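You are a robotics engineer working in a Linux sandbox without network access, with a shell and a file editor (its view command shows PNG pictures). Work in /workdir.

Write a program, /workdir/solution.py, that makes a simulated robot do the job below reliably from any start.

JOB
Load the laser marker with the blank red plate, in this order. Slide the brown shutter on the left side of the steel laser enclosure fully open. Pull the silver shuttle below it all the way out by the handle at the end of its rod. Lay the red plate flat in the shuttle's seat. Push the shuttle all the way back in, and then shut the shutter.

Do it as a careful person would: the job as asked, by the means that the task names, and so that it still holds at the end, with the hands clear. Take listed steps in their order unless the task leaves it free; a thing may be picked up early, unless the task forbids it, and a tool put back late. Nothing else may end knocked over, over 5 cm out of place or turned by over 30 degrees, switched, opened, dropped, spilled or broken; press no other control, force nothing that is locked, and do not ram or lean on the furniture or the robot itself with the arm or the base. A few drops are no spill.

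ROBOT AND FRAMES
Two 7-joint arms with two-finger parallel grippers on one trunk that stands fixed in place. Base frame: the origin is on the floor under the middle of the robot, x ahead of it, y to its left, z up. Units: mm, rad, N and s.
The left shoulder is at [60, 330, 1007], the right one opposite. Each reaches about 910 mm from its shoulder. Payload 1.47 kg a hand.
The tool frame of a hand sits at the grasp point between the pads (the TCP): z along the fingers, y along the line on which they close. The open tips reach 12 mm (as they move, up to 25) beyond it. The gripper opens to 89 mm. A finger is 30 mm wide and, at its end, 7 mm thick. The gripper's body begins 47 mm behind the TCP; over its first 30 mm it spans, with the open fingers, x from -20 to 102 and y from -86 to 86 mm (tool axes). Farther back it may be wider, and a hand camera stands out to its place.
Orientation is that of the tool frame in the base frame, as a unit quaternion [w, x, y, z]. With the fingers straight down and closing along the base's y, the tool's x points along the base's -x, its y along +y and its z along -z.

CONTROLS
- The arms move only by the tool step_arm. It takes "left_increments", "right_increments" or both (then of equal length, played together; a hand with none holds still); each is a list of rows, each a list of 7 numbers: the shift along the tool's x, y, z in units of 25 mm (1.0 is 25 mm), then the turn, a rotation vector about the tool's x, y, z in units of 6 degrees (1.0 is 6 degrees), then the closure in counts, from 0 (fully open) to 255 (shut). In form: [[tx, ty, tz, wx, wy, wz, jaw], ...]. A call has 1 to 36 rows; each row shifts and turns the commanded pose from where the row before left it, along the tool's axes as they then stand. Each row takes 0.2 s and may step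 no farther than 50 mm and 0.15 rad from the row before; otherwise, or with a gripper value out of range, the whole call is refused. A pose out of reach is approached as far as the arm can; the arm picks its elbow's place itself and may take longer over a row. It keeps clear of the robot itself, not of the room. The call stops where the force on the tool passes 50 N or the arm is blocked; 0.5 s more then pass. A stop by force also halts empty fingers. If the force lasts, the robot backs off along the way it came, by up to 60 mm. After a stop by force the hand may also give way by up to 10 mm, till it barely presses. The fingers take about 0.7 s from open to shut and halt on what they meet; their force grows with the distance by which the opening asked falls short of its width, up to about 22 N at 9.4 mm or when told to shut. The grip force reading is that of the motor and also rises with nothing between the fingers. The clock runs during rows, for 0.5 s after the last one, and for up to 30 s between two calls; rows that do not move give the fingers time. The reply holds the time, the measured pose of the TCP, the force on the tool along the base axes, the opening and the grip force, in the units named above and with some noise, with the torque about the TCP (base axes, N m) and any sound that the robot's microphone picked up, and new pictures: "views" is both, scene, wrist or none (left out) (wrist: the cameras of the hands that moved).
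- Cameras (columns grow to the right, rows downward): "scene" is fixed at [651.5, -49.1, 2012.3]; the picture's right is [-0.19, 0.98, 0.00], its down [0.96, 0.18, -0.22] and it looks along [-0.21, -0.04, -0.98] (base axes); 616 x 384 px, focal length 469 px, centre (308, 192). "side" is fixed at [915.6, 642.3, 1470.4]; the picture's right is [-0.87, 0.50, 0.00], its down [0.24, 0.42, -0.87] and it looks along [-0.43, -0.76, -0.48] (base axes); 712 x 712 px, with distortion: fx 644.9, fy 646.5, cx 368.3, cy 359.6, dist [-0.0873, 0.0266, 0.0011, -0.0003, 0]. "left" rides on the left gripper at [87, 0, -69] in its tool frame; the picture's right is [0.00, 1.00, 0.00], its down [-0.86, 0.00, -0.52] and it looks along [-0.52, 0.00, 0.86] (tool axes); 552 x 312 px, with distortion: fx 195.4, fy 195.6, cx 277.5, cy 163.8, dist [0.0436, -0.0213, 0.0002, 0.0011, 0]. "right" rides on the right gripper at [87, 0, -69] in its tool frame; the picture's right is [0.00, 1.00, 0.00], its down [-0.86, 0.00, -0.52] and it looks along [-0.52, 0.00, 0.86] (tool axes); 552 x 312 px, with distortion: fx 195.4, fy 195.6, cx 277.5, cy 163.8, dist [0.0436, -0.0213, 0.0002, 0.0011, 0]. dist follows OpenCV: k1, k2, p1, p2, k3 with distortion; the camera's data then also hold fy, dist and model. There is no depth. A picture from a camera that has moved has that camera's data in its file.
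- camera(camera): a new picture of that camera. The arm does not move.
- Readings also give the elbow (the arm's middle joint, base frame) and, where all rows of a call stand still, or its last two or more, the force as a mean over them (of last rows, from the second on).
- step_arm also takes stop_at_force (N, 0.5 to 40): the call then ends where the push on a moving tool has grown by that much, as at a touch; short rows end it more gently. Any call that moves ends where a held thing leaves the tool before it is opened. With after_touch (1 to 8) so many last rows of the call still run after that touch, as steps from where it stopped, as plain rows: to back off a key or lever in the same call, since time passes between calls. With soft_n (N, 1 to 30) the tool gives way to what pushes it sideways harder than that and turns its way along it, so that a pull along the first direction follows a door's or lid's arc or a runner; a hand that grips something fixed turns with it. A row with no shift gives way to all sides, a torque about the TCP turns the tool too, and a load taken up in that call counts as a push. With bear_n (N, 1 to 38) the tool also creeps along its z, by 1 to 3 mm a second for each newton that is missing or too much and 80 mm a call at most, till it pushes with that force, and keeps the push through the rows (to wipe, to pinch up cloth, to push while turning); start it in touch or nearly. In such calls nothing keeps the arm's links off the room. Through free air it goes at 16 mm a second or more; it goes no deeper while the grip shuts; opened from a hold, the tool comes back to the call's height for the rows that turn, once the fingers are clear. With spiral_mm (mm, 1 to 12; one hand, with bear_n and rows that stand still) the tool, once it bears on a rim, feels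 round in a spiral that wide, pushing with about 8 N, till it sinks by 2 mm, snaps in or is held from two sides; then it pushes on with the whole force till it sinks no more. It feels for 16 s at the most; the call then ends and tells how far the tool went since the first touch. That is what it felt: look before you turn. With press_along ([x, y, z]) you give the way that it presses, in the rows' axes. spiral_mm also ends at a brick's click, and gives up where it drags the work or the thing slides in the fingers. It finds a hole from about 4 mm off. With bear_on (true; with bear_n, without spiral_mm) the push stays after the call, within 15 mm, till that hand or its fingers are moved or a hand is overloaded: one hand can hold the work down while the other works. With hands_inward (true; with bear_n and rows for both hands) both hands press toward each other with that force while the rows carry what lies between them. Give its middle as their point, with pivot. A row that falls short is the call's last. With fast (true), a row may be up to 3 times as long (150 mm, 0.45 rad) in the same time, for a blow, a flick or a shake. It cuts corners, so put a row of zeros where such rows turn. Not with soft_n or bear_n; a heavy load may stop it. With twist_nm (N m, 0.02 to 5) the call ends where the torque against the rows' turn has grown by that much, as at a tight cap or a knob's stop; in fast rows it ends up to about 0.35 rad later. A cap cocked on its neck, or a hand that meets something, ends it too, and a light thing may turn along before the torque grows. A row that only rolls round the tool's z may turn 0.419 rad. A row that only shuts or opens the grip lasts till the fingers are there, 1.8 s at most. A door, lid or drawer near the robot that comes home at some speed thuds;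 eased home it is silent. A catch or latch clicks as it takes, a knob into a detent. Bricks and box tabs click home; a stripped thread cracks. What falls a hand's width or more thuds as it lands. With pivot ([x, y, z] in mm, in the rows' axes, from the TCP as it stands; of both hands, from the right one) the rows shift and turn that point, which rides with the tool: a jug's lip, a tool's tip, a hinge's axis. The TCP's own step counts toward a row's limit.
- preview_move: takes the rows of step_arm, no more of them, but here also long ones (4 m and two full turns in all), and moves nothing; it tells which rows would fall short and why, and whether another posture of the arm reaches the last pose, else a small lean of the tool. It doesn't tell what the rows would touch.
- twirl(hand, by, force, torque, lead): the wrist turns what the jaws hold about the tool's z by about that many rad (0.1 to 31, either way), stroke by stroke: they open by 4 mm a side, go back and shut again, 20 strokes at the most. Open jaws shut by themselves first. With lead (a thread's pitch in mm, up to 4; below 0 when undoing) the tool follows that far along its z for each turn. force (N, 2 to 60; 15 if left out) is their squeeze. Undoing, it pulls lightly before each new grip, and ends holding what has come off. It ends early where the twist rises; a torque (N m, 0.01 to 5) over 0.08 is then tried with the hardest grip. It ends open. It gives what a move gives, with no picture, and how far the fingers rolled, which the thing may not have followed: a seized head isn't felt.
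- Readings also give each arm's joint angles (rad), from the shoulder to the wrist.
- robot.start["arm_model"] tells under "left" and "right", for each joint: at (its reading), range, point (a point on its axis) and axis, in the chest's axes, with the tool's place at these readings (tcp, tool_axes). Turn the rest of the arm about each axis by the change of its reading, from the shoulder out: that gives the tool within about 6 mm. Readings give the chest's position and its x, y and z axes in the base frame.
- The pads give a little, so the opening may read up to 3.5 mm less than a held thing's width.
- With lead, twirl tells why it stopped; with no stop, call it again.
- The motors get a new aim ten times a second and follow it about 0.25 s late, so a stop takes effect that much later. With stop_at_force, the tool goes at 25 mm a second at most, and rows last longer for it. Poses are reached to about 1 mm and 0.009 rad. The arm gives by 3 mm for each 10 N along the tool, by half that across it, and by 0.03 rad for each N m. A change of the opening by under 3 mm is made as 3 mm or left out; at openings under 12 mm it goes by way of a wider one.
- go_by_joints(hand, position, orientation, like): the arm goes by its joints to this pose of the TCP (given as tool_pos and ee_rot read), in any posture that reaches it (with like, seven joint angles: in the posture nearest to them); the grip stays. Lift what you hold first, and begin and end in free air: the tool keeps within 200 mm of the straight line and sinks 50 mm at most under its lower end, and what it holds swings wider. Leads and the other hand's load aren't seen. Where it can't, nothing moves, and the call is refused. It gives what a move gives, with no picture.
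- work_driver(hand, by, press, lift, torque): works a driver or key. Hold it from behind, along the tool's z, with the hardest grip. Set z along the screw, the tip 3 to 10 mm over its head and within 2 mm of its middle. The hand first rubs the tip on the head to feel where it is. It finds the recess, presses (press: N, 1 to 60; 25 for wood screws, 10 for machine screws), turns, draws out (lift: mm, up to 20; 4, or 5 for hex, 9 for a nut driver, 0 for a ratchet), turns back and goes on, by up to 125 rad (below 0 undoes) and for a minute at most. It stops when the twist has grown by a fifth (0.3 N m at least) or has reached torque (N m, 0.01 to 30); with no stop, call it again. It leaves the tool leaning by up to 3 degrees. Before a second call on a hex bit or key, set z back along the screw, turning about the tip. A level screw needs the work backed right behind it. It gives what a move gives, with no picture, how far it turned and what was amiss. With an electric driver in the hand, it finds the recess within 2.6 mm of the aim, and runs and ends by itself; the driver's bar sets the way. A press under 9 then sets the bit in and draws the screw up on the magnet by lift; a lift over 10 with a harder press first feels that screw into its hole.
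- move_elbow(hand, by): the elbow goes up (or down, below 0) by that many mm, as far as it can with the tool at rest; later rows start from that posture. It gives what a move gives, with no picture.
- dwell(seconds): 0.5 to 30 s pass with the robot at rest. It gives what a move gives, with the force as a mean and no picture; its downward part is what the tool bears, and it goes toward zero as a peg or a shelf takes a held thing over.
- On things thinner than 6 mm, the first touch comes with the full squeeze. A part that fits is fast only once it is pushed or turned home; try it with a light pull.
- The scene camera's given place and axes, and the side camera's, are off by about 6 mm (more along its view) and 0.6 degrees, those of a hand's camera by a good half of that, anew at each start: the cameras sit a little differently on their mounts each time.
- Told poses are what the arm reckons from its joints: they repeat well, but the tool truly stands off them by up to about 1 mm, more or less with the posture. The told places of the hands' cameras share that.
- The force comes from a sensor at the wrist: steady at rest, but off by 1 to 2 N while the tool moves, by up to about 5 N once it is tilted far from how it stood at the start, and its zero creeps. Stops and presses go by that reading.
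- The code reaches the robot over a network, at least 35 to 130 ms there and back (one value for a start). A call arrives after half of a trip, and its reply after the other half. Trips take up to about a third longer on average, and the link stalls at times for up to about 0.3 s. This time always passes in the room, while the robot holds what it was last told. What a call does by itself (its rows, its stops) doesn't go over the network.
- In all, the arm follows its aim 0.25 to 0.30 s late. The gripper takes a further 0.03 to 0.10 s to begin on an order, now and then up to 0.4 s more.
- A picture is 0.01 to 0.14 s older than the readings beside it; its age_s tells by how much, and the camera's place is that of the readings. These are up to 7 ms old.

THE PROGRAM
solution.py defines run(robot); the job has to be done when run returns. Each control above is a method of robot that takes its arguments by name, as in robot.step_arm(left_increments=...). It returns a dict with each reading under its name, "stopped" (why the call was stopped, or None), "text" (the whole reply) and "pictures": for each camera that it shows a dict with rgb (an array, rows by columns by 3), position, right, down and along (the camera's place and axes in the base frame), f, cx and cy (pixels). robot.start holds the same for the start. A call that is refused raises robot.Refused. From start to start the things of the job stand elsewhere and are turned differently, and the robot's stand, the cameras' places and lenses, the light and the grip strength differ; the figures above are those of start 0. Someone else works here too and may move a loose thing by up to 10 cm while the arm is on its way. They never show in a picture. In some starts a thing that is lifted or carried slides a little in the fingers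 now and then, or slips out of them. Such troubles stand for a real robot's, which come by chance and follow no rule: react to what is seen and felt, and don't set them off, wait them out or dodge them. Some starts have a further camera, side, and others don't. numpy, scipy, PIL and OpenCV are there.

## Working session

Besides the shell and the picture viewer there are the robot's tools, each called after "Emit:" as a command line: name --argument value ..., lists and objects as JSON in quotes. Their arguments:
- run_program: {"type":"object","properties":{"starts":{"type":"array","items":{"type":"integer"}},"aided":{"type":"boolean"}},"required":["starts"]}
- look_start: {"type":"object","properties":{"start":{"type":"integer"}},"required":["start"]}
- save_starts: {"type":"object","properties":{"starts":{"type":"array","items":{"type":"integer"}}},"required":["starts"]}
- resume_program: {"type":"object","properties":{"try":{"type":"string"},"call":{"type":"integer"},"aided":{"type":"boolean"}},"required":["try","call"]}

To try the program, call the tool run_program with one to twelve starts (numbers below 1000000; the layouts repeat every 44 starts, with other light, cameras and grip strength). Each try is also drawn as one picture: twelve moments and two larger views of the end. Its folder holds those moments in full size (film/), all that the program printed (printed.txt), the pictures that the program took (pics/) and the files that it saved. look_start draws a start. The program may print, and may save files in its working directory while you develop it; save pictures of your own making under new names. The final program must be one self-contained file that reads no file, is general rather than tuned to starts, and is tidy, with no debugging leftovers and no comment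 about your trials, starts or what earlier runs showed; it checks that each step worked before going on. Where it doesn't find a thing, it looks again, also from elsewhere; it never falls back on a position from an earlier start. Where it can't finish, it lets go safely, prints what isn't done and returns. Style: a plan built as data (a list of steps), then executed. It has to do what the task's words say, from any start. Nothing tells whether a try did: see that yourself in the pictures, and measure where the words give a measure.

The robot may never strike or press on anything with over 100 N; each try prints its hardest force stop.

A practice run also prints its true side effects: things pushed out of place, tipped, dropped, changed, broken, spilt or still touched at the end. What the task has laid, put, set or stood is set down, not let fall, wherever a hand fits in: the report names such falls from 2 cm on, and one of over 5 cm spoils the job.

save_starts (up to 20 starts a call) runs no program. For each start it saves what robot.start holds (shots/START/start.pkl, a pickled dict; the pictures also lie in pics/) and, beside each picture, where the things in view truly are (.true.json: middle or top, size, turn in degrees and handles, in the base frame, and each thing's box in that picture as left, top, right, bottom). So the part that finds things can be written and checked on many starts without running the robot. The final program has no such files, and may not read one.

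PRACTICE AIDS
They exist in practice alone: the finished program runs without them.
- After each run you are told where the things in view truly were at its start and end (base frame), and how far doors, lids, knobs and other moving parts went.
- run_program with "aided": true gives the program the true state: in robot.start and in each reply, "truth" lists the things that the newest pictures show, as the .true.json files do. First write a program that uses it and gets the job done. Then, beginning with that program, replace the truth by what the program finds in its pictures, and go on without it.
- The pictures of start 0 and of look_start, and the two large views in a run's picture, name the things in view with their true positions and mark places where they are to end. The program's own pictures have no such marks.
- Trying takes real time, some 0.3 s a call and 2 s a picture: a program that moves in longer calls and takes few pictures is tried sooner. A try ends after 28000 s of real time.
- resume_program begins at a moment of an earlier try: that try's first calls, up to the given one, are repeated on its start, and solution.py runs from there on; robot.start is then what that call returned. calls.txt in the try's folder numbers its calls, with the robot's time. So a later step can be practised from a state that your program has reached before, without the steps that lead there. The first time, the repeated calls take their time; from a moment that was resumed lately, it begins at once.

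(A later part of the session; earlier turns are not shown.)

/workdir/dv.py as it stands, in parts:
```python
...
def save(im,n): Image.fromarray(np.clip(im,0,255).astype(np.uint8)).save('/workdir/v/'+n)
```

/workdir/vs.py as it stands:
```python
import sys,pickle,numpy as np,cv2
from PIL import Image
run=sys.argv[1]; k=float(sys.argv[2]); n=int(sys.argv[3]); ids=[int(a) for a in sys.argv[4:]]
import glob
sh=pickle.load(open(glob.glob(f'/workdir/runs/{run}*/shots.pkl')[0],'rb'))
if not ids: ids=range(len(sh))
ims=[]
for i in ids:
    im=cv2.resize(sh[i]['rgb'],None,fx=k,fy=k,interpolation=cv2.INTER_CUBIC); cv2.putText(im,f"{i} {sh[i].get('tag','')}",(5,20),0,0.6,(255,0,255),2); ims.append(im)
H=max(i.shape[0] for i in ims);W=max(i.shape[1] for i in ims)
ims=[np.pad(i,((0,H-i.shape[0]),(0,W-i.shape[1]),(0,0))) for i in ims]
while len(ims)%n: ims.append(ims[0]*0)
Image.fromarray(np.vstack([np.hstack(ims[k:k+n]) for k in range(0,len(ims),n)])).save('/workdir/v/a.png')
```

```bash
cd /workdir && cat > lg.sh <<'E'
#!/bin/bash
# lg.sh RUN [from] [to]
grep -v "fit_outline" runs/$1*/log.txt | sed "s/('shutter', \([-0-9.]*\))/sh\1/; s/('shuttle', \([-0-9.]*\))/su\1/; s/array//g; s/stopped in row \([0-9]*\) ([a-z]* hand)/STOP\1/; s/the force on the tool changed by as much as//; s/  */ /g; s/cpu 0.[01]//" | cut -c1-${W:-220} | sed -n "${2:-1},${3:-999}p"
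E
chmod +x lg.sh; ./lg.sh 010_start0 12 75
```

```text
## have the red plate within reach
 pic 4 scene find_plate<bring_plate_near [sh-0.0, su0.0, ([5.4, 424.9, 901.0], 51.0, 0)]
 handover_spot (([-100., 250., 903.]), ([ 0., 0., 60.])) cpu 0.4
 pick left (1, 0, 0) (([ 8.6, 413.8, 903. ]), ([ 0. , 0. , 51.7])) blue (([ 1., 533., 903.]), ([ 0., 0., 90.]))
30.1 l grip<pick_plate<pick_plate 2 [-431.4 725.9 1296.9] q [-0.86 -0.37 -0.01 1.39 -0.01 2.13 1.58] F [ 0.6 -0.4 -0.3] w 66.0 room 232 
33.2 r travel<park<make_way_for 11 [-295.7 -66.2 1209.4] q [ 0.58 -0.45 -0.22 1.75 -0.1 1.83 -1.21] F [ 0.3 0.2 -0.1] w 88.8 room 61 
36.2 r travel<park<make_way_for 12 [-427.5 -347.4 1295.7] q [ 0.26 -0.54 -0.55 1.39 -0.33 2.2 -1.12] F [ 0.1 0. -0.2] w 88.8 room 145 
41.1 l travel<come_down_on<pick_plate 21 [ -9.1 416. 968.3] q [-0.26 0.52 0.59 1.42 -0.29 1.29 1.25] F [ 0.2 -0.6 -0.1] w 66.0 room 48 
 pic 5 left see_plate<come_down_on<pick_plate [sh-0.0, su0.0, ([5.4, 424.9, 901.0], 51.0, 0), ([-3.1, 543.9, 901.0], -90.0, 0)]
 poses_from_corners [(([ 8.2, 425.3, 3.3]), ([ -2.8, -8. , -126.9]))] 
 fit_plate None 
 fit_plate (([ 8.3, 426.9, 909.1]), ([ -0.5, -0.9, -128.2])) 
42.4 l travel<come_down_on<pick_plate 2 [ -9.9 429.5 973.2] q [-0.27 0.51 0.58 1.41 -0.29 1.31 1.22] F [ 0.2 -0.2 -0.1] w 66.0 room 48 
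44.6 l move<come_down_on<pick_plate 4 [ 8.3 426.7 937.2] q [-0.23 0.6 0.55 1.38 -0.33 1.26 1.24] F [-0.2 0.3 -0.5] w 66.0 room 17 
 pic 6 left see_plate<come_down_on<pick_plate [sh-0.0, su0.0, ([5.4, 424.9, 901.0], 51.0, 0), ([-3.1, 543.9, 901.0], -90.0, 0)]
 poses_from_corners [(([ 7.1, 424.3, 1.6]), ([ 2. , -1.3, -127.8]))] 
 fit_plate None 
 fit_plate (([ 8.1, 426.2, 909.3]), ([ -0.3, -0. , -128.2])) 
45.7 l move<come_down_on<pick_plate 1 [ 8.4 426.3 937.9] q [-0.24 0.59 0.55 1.4 -0.32 1.24 1.24] F [ 0.3 0.3 -0.1] w 66.0 room 17 
49.8 l feel<pick_plate<pick_plate 17 [ 8.1 426.2 920.6] q [-0.24 0.6 0.55 1.43 -0.33 1.2 1.24] F [ 0.5 -0.1 0. ] w 66.0 room 1 
50.6 l move<pick_plate<pick_plate 1 [ 8.1 426.4 923.6] q [-0.24 0.6 0.55 1.42 -0.33 1.2 1.24] F [ 0.4 -0.1 -0.1] w 66.0 room 3 
52.2 l grip<pick_plate<pick_plate 2 [ 8.9 427.1 927.1] q [-0.24 0.6 0.55 1.41 -0.33 1.22 1.24] F [-0.31 1.1 6.1 ] w 0.0 room 2 
## the fingers missed the plate
53.3 l move<withdraw<back_off 6 [ 8.8 426.9 938.4] q [-0.24 0.59 0.55 1.39 -0.32 1.24 1.23] F [ 0.4 -0.1 -0.2] w 0.0 room 13 STOP3: the held thing left the tool; the commanded p 
## the left arm met something on its way
55.0 l grip<examine<find_plate 2 [ 8.7 426.7 938.7] q [-0.24 0.59 0.55 1.39 -0.32 1.25 1.23] F [ 0.3 0. -0.6] w 88.8 room 21 
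56.5 l travel<examine<find_plate 4 [ -5.1 412.5 1022.9] q [-0.21 0.53 0.57 1.23 -0.28 1.45 1.11] F [ 0.5 0. -0.4] w 88.8 room 105 
 pic 7 left see_plate<examine<find_plate [sh-0.0, su0.0, ([6.4, 423.9, 901.0], 51.0, 0), ([-3.1, 543.9, 901.0], -90.0, 0)]
 poses_from_corners [(([ 7.9, 424.7, -5.9]), ([ 5.7, 1.2, -126.8])), (([ 12.7, 430.4, -4.8]), ([ 34. , -5.8, -125.3]))] 
 fit_plate None 
 fit_plate (([ 9.6, 426.1, 908.4]), ([ -0. , -0.2, -128.1])) 
 handover_spot (([-100., 250., 903.]), ([ 0., 0., 60.])) cpu 0.5
 pick left (-1, 0, 0) (([ 9.6, 426.1, 908.4]), ([ -0. , -0.2, -128.1])) blue (([ -2., 544., 903.]), ([ 0., 0., 90.]))
58.5 l grip<pick_plate<pick_plate 2 [ -5.1 412.5 1022.6] q [-0.2 0.53 0.57 1.23 -0.28 1.45 1.11] F [ 0.5 -0.2 -0.5] w 66.0 room 103 
59.7 l travel<come_down_on<pick_plate 3 [ -8.6 428.9 973. ] q [-0.24 0.5 0.54 1.41 -0.26 1.3 1.21] F [-0.1 -0.5 -0.3] w 66.0 room 53 
 pic 8 left see_plate<come_down_on<pick_plate [sh-0.0, su0.0, ([6.4, 423.9, 901.0], 51.0, 0), ([-3.1, 543.9, 901.0], -90.0, 0)]
 poses_from_corners [(([ 8.3, 422.9, -2.6]), ([ 3.2, -4.1, -127.5]))] 
 fit_plate None 
 fit_plate (([ 9.3, 426. , 909.6]), ([ -0.6, -0.3, -128.1])) 
62.2 l move<come_down_on<pick_plate 4 [ 9.8 425.3 938. ] q [-0.2 0.6 0.51 1.37 -0.3 1.25 1.23] F [ 0.2 -0.2 0.2] w 66.0 room 18 
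 pic 9 left see_plate<come_down_on<pick_plate [sh-0.0, su0.0, ([6.4, 423.9, 901.0], 51.0, 0), ([-3.1, 543.9, 901.0], -90.0, 0)]
 poses_from_corners [(([ 7.2, 422.6, 0.2]), ([ 1.6, -1.8, -127.3]))] 
 fit_plate None 
 fit_plate (([ 9.1, 425.5, 909.1]), ([ -0.4, -0.1, -128.1])) 
63.2 l move<come_down_on<pick_plate 1 [ 9.8 425.3 938. ] q [-0.2 0.6 0.5 1.37 -0.3 1.25 1.23] F [ 0.3 -0.2 0.1] w 66.0 room 17 
67.3 l feel<pick_plate<pick_plate 17 [ 9.9 425.1 920.7] q [-0.22 0.62 0.53 1.4 -0.33 1.22 1.25] F [-0.1 -0.3 -0.1] w 66.0 room 0 
68.1 l move<pick_plate<pick_plate 1 [ 9.9 424.9 922.9] q [-0.22 0.61 0.53 1.4 -0.33 1.22 1.25] F [-0.2 -0.1 -0.4] w 66.0 room 2 
70.0 l grip<pick_plate<pick_plate 2 [ 10.2 425.1 927.3] q [-0.23 0.61 0.54 1.4 -0.32 1.22 1.25] F [-0.5 -0.3 6.4] w 0.0 room 1 
## the fingers missed the plate
71.1 l move<withdraw<back_off 6 [ 9.5 425.6 938.5] q [-0.22 0.6 0.53 1.38 -0.32 1.25 1.24] F [ 0.2 -0.2 -0.4] w 0.0 room 12 STOP3: the held thing left the tool; the commanded p 
## the left arm met something on its way
72.7 l grip<examine<find_plate 2 [ 9.6 425.5 938.6] q [-0.22 0.6 0.53 1.38 -0.32 1.25 1.24] F [ 0.3 -0.3 -0.6] w 88.8 room 26 
74.2 l travel<examine<find_plate 4 [ -3.7 411.7 1023.6] q [-0.2 0.53 0.56 1.23 -0.28 1.45 1.11] F [ 0.1 0. -0.1] w 88.8 room 109 
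 pic 10 left see_plate<examine<find_plate [sh-0.0, su0.0, ([2.4, 427.9, 901.0], 51.0, 0), ([-3.1, 543.9, 901.0], -90.0, 0)]
 poses_from_corners [(([ 4.3, 429.5, -6.6]), ([ 9.7, -0.2, -127.2])), (([ 7.6, 433.1, -6.6]), ([ 28.7, -8. , -125.5]))] 
 fit_plate None 
 fit_plate (([ 5.4, 429.4, 908.4]), ([ 0.2, -0.4, -128.5])) 
 handover_spot (([-100., 250., 903.]), ([ 0., 0., 60.])) cpu 0.4
 pick left (-1, 0, 0) (([ 5.4, 429.4, 908.4]), ([ 0.2, -0.4, -128.5])) blue (([ -2., 545., 903.]), ([ 0., 0., 90.]))
76.4 l grip<pick_plate<pick_plate 2 [ -3.7 411.8 1023.1] q [-0.2 0.54 0.56 1.23 -0.28 1.45 1.11] F [ 0.2 0.1 -0.1] w 66.0 room 103 
77.6 l travel<come_down_on<pick_plate 3 [-12.4 432. 973.5] q [-0.25 0.49 0.53 1.43 -0.25 1.3 1.2 ] F [ 0.4 -0.3 -0.1] w 66.0 room 53 
 pic 11 left see_plate<come_down_on<pick_plate [sh-0.0, su0.0, ([2.4, 427.9, 901.0], 51.0, 0), ([-3.1, 543.9, 901.0], -90.0, 0)]
 poses_from_corners [(([ 4.1, 426.5, -1.6]), ([ 1.6, -2.3, -127.7]))] 
 fit_plate None 
```

```bash
cd /workdir && ./lg.sh 010_start4 12 60; echo; ./lg.sh 010_start6 12 26; echo;  ./lg.sh 010_start27 10 36
```

```text
## have the red plate within reach
 pic 4 scene find_plate<bring_plate_near [sh-0.0, su0.0, ([197.0, 321.5, 901.0], -79.0, 0)]
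 handover_spot (([ 60., 290., 903.]), ([ 0., 0., -90.])) cpu 0.4
 pick left (-1, 30, -32) (([200.2, 322. , 903. ]), ([ 0. , 0. , 101.3])) blue (([ -1., 554., 903.]), ([ 0., 0., 90.]))
31.1 l grip<pick_plate<pick_plate 2 [-331. 826.8 1296.7] q [-0.65 -0.38 -0.13 1.4 -0.06 2.12 1.64] F [ 0.2 0.1 -0.2] w 66.0 room 188 
34.1 r travel<park<make_way_for 11 [-299.3 -66.6 1188.7] q [ 0.35 -0.83 -0.21 2.03 -0.15 1.93 -1.11] F [-0. 0.2 -0.3] w 88.7 room 50 
36.8 r travel<park<make_way_for 10 [-405.9 -294.6 1297.2] q [ 0.09 -0.58 -0.6 1.35 -0.4 2.24 -1.03] F [ 0.3 0.4 -0.3] w 88.7 room 107 
44.6 l travel<come_down_on<pick_plate 36 [178.3 359.5 973.1] q [ 0.09 0.81 0.28 1. 0.3 1.13 -1.22] F [ 1.3 -0.89 -0.4 ] w 66.0 room 33 
 pic 5 left see_plate<come_down_on<pick_plate [sh-0.0, su0.0, ([197.0, 321.5, 901.0], -79.0, 0), ([-3.3, 551.4, 901.0], -90.0, 0)]
 poses_from_corners [(([200. , 323.5, -4.5]), ([ 6.7, -10.1, -80. ])), (([199.1, 319.6, -3.9]), ([ -6.4, 18.3, -79.1]))] 
 fit_plate None 
 fit_plate (([198.8, 321.9, 906. ]), ([ 1. , -1.4, -78.8])) 
47.1 l move<come_down_on<pick_plate 4 [193. 352.4 938.1] q [ 0.11 0.94 0.28 0.87 0.29 1.15 -1.22] F [ 1.6 -0.69 -0.2 ] w 66.0 room 14 
 pic 6 left see_plate<come_down_on<pick_plate [sh-0.0, su0.0, ([197.0, 321.5, 901.0], -79.0, 0), ([-3.3, 551.4, 901.0], -90.0, 0)]
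 poses_from_corners [(([198.1, 319.1, -0.4]), ([ -7.7, 20.6, -80.5])), (([200.4, 322.7, -0.4]), ([ 1.2, -23.2, -80.3]))] 
 fit_plate None 
 fit_plate (([198.7, 321.7, 906.3]), ([ 0.1, 4.4, -78.7])) 
48.4 l move<come_down_on<pick_plate 1 [191.5 351.3 939.1] q [ 0.11 0.83 0.27 1.08 0.28 0.97 -1.27] F [ 1.3 -0.69 -0.5 ] w 66.0 room 13 
51.9 l feel<pick_plate<pick_plate 16 [191.8 351.5 927.2] q [ 0.11 0.84 0.27 1.1 0.28 0.94 -1.28] F [ 1. -0.39 -0.1 ] w 66.0 room 0 STOP14: 
52.7 l move<pick_plate<pick_plate 1 [191.7 351.4 929.2] q [ 0.11 0.83 0.27 1.09 0.28 0.95 -1.28] F [ 1.31 -1.09 -0.7 ] w 66.0 room 4 
54.2 l grip<pick_plate<pick_plate 2 [191.2 351.2 931. ] q [ 0.11 0.83 0.27 1.1 0.28 0.94 -1.27] F [ 0.7 -0.7 2. ] w 0.0 room 3 
## the fingers missed the plate
55.3 l move<withdraw<back_off 6 [189.1 358.4 940.8] q [ 0.09 0.81 0.27 1.11 0.29 0.96 -1.28] F [ 1.2 -0.59 -0.6 ] w 0.0 room 12 STOP3: the held thing left the tool; the commanded p 
## the left arm met something on its way
57.0 l grip<examine<find_plate 2 [189. 358.3 940.8] q [ 0.09 0.81 0.27 1.11 0.29 0.96 -1.28] F [ 1.3 -0.49 -0.6 ] w 88.7 room 19 
59.0 l travel<examine<find_plate 6 [ 163.3 352.3 1014.5] q [ 0.31 0.63 0.11 1.14 -0.07 1.04 -1.18] F [ 0.9 -0.3 -0.9] w 88.7 room 55 
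 pic 7 left see_plate<examine<find_plate [sh-0.0, su0.0, ([217.0, 320.6, 901.0], -91.0, 0), ([-3.3, 551.4, 901.0], -90.0, 0)]
 poses_from_corners [(([223.3, 320. , -10.4]), ([ -5.4, 1.7, -87.7])), (([221.1, 316.9, -9.9]), ([-16.8, 43. , -82.7]))] 
 fit_plate (([219.6, 319. , 903. ]), ([ 0. , -0. , 89.4])) 
61.0 l grip<rake_plate<bring_plate_near 2 [ 162.9 352. 1014.4] q [ 0.31 0.62 0.11 1.15 -0.07 1.03 -1.18] F [ 0.8 -0.2 -0.7] w 0.0 room 68 
64.4 l travel<come_down_on<rake_plate 13 [190.6 381.3 992.9] q [ 0.54 0.49 -0.23 1.66 -0.08 0.27 0.03] F [ 1.81 -1.29 -0.9 ] w 0.0 room 57 
65.8 l travel<come_down_on<rake_plate 4 [229.1 363.8 973.2] q [ 0.55 0.65 -0.25 1.52 -0. 0.18 0.2 ] F [ 1.81 -1.49 -0.5 ] w 0.0 room 35 
 pic 8 left see_plate<come_down_on<rake_plate [sh-0.0, su0.0, ([217.0, 320.6, 901.0], -91.0, 0), ([-3.3, 551.4, 901.0], -90.0, 0)]
 poses_from_corners [(([218.5, 296.7, -5.4]), ([-32.6, -8.3, -93.2]))] 
 fit_plate (([218.4, 296.8, 898.8]), ([-29.9, 0.6, -89.5])) 
67.3 l travel<come_down_on<rake_plate 2 [226.6 339.4 988.5] q [ 0.61 0.66 -0.29 1.47 -0.01 0.23 0.26] F [ 1.81 -1.49 -0.7 ] w 0.0 room 29 
69.5 l move<come_down_on<rake_plate 4 [244.7 333.7 950.8] q [ 0.57 0.77 -0.26 1.38 0. 0.2 0.25] F [ 2.01 -1.39 -1.1 ] w 0.0 room 19 
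 pic 9 left see_plate<come_down_on<rake_plate [sh-0.0, su0.0, ([217.0, 320.6, 901.0], -91.0, 0), ([-3.3, 551.4, 901.0], -90.0, 0)]
 poses_from_corners [(([219.3, 327.6, 6.2]), ([ 37.2, 11.3, -80.9]))] 
 fit_plate None 
 fit_plate (([219.4, 328.1, 908.6]), ([ 21.1, 19. , -89.3])) 
## the plate lies 38 mm from where it was expected
 handover_spot (([-20., 210., 903.]), ([ 0., 0., 90.])) cpu 0.5
 pick left (1, 0, -18) (([219.4, 328.1, 908.6]), ([-21.1, -19. , 90.7])) blue (([ -1., 554., 903.]), ([ 0., 0., 90.]))
72.1 l grip<pick_plate<pick_plate 2 [244.7 333.8 951.3] q [ 0.57 0.77 -0.26 1.38 0. 0.2 0.25] F [ 1.81 -1.39 -1. ] w 66.0 room 17 
76.7 l travel<come_down_on<pick_plate 20 [196.4 325. 978.1] q [ 0.58 0.74 -0.36 1.15 0.58 0.87 1.72] F [ 1.2 -0.59 -0.8 ] w 66.0 room 41 
 pic 10 left see_plate<come_down_on<pick_plate [sh-0.0, su0.0, ([217.0, 320.6, 901.0], -91.0, 0), ([-3.3, 551.4, 901.0], -90.0, 0)]
 poses_from_corners [(([222.2, 316.3, -11.6]), ([ 5.1, -2.7, -91.1]))] 
 fit_plate (([216.4, 322.9, 903. ]), ([ 0. , 0. , 89.4])) 

## have the red plate within reach
 pic 4 scene find_plate<bring_plate_near [sh-0.0, su0.0, ([180.6, 314.5, 901.0], -92.0, 0), ([-39.7, 430.9, 901.0], -90.0, 0)]
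## no hand can get at the plate
30.8 r grip<examine<find_plate 2 [ -69.6 40. 1030.2] q [ 0.62 0.48 -0.56 1.29 0.24 1.44 -1.49] F [-0. 0.2 0.2] w 88.8 room 32 
34.0 r travel<examine<find_plate 11 [110.7 265.2 987.7] q [ 0.62 1.05 -0.48 0.73 0.55 0.76 -0.62] F [ 0.2 0.5 -0.5] w 88.8 room 59 
 pic 5 right see_plate<examine<find_plate [sh-0.0, su0.0, ([180.6, 314.5, 901.0], -92.0, 0), ([-39.7, 430.9, 901.0], -90.0, 0)]
 poses_from_corners [(([184.1, 312.7, -6.1]), ([ -4.6, -10.2, -89. ])), (([181.3, 313.5, -5.1]), ([ -1.2, 48.7, -90.1]))] 
 fit_plate (([181. , 313.2, 903. ]), ([-0. , 0. , 87.9])) 
## no hand can get at the plate
35.5 r grip<examine<find_plate 2 [110.4 265.3 988.7] q [ 0.62 1.05 -0.48 0.73 0.55 0.76 -0.62] F [0.1 0.6 0.3] w 88.8 room 60 
36.7 r travel<examine<find_plate 2 [106.5 270.6 988.8] q [ 0.64 1.04 -0.49 0.74 0.54 0.76 -0.61] F [0.4 0.5 0.3] w 88.8 room 59 
 pic 6 right see_plate<examine<find_plate [sh-0.0, su0.0, ([180.6, 314.5, 901.0], -92.0, 0), ([-39.7, 430.9, 901.0], -90.0, 0)]
 poses_from_corners [(([183.2, 311.3, -10.2]), ([ -8.4, -1.9, -87.6])), (([181.6, 314.3, -10.7]), ([ 4.3, 41.1, -92.1]))] 
 fit_plate (([180.9, 313. , 903. ]), ([-0. , 0. , 87.9])) 
## no hand can get at the plate

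29.4 r travel<survey_station<find_station 11 [ -70.1 40.5 1029.3] q [ 0.22 -0.74 -0.97 2.16 -0.59 1.48 -1.32] F [ 0.21 -0.35 0. ] w 88.8 room 31 
 pic 3 right survey_station<find_station [sh-0.0, su0.0, ([165.3, 154.6, 901.0], -36.0, 0), ([-1.4, 306.0, 901.0], -135.0, 0)]
## have the red plate within reach
 pic 4 scene find_plate<bring_plate_near [sh-0.0, su0.0, ([165.4, 154.1, 901.0], -36.0, 0), ([-1.0, 305.9, 901.0], -135.0, 0)]
 handover_spot (([ 60., 170., 903.]), ([ 0., 0., 60.])) cpu 0.2
 pick right (1, -10, -32) (([164.1, 145.2, 903. ]), ([0. , 0. , 9.5])) blue (([ 0., 295., 903.]), ([ 0., 0., 90.]))
31.3 r grip<pick_plate<pick_plate 2 [ -70.2 40.4 1029.6] q [ 0.22 -0.74 -0.97 2.16 -0.59 1.48 -1.32] F [0. 0. 0.] w 66.0 room 31 
34.9 r travel<come_down_on<pick_plate 15 [104.2 138. 970.2] q [-0.07 0.57 -0.97 1.49 0.39 1.5 -0.45] F [-0.42 -0.42 0.6 ] w 66.0 room 31 
 pic 5 right see_plate<come_down_on<pick_plate [sh-0.0, su0.0, ([165.4, 154.1, 901.0], -36.0, 0), ([-1.0, 305.9, 901.0], -135.0, 0)]
 poses_from_corners [(([143.5, 151.8, -5.2]), ([ -23.6, -1.7, -172.8]))] 
 fit_plate None 
## the plate is not where it was
36.4 r grip<examine<find_plate 2 [104. 138.1 970.2] q [-0.07 0.56 -0.97 1.49 0.39 1.49 -0.44] F [-0.28 -0.42 0.2 ] w 88.8 room 29 
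38.4 r travel<examine<find_plate 7 [ 98.2 152.2 1011.8] q [ 0.42 -0.13 -1.16 2.08 -0.17 0.78 0.13] F [ 0.21 0.07 -0.7 ] w 88.8 room 50 
 pic 6 right see_plate<examine<find_plate [sh-0.0, su0.0, ([165.4, 154.1, 901.0], -36.0, 0), ([-1.0, 305.9, 901.0], -135.0, 0)]
 poses_from_corners [(([167.2, 155.5, -4.8]), ([ 13.2, 9.3, -170.2])), (([160.2, 153.4, -5.7]), ([ -18.1, -10.2, -170.5]))] 
 fit_plate (([164.8, 154.7, 903. ]), ([-0., 0., 9.])) 
 handover_spot (([ 60., 170., 903.]), ([ 0., 0., 60.])) cpu 0.3
 pick right (1, -10, -32) (([164.8, 154.7, 903. ]), ([-0., 0., 9.])) blue (([ 0., 307., 903.]), ([ 0., 0., 90.]))
40.1 r grip<pick_plate<pick_plate 2 [ 98. 151.7 1011.8] q [ 0.42 -0.13 -1.16 2.08 -0.17 0.78 0.13] F [ 0.28 -0.14 -0.6 ] w 66.0 room 50 
42.1 r travel<come_down_on<pick_plate 7 [104.3 147.6 969.9] q [-0.08 0.55 -0.93 1.49 0.37 1.49 -0.41] F [-0.07 -0.35 0.5 ] w 66.0 room 30 
 pic 7 right see_plate<come_down_on<pick_plate [sh-0.0, su0.0, ([165.4, 154.1, 901.0], -36.0, 0), ([-1.0, 305.9, 901.0], -135.0, 0)]
 poses_from_corners [(([144.7, 150.8, -7.4]), ([ -21.4, -0.5, -170.3]))] 
 fit_plate None 
## the plate is not where it was
43.8 r grip<examine<find_plate 2 [104.5 147.9 970.1] q [-0.08 0.55 -0.93 1.49 0.37 1.49 -0.41] F [-0.21 -0.35 0.5 ] w 88.8 room 29 
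45.2 r travel<examine<find_plate 4 [ 85.2 127.3 1020.6] q [ 0.15 0.19 -1.08 1.78 0.24 1.22 -0.22] F [0.14 0. 0. ] w 88.8 room 48 
```

```bash
cd /workdir && python3 vs.py 010_start4 1 3 5 6 7 8 9 10 && cp v/a.png v/b.png && python3 vs.py 010_start27 1 3 5 6 7 && python3 -c "
from PIL import Image
a=Image.open('/workdir/v/b.png');b=Image.open('/workdir/v/a.png');c=Image.new('RGB',(a.width,a.height+b.height));c.paste(a,(0,0));c.paste(b,(0,a.height));c.save('/workdir/v/a.png')"; cat t5.py
```

```text
from t4 import *
for i in (27,14,4,0,28):
  c=cell_for(i); a=c.worker; clear_for(c,a)
  for az in (-20,-30,-40,-48):
    H=tool_pose(SHUTTER_GRIP, heading(np.radians(az)), AHEAD); out=[]
    for h in (0,100):
        c.shutter=h
        for back in (0,50):
            q,room=a.assess([shifted(H,UP*h-back*H[:3,2])],opening=46); out+=[q[0,[0,2,3,4,5]],'%.0f'%room[0]]
    print(i,az,*out)
```

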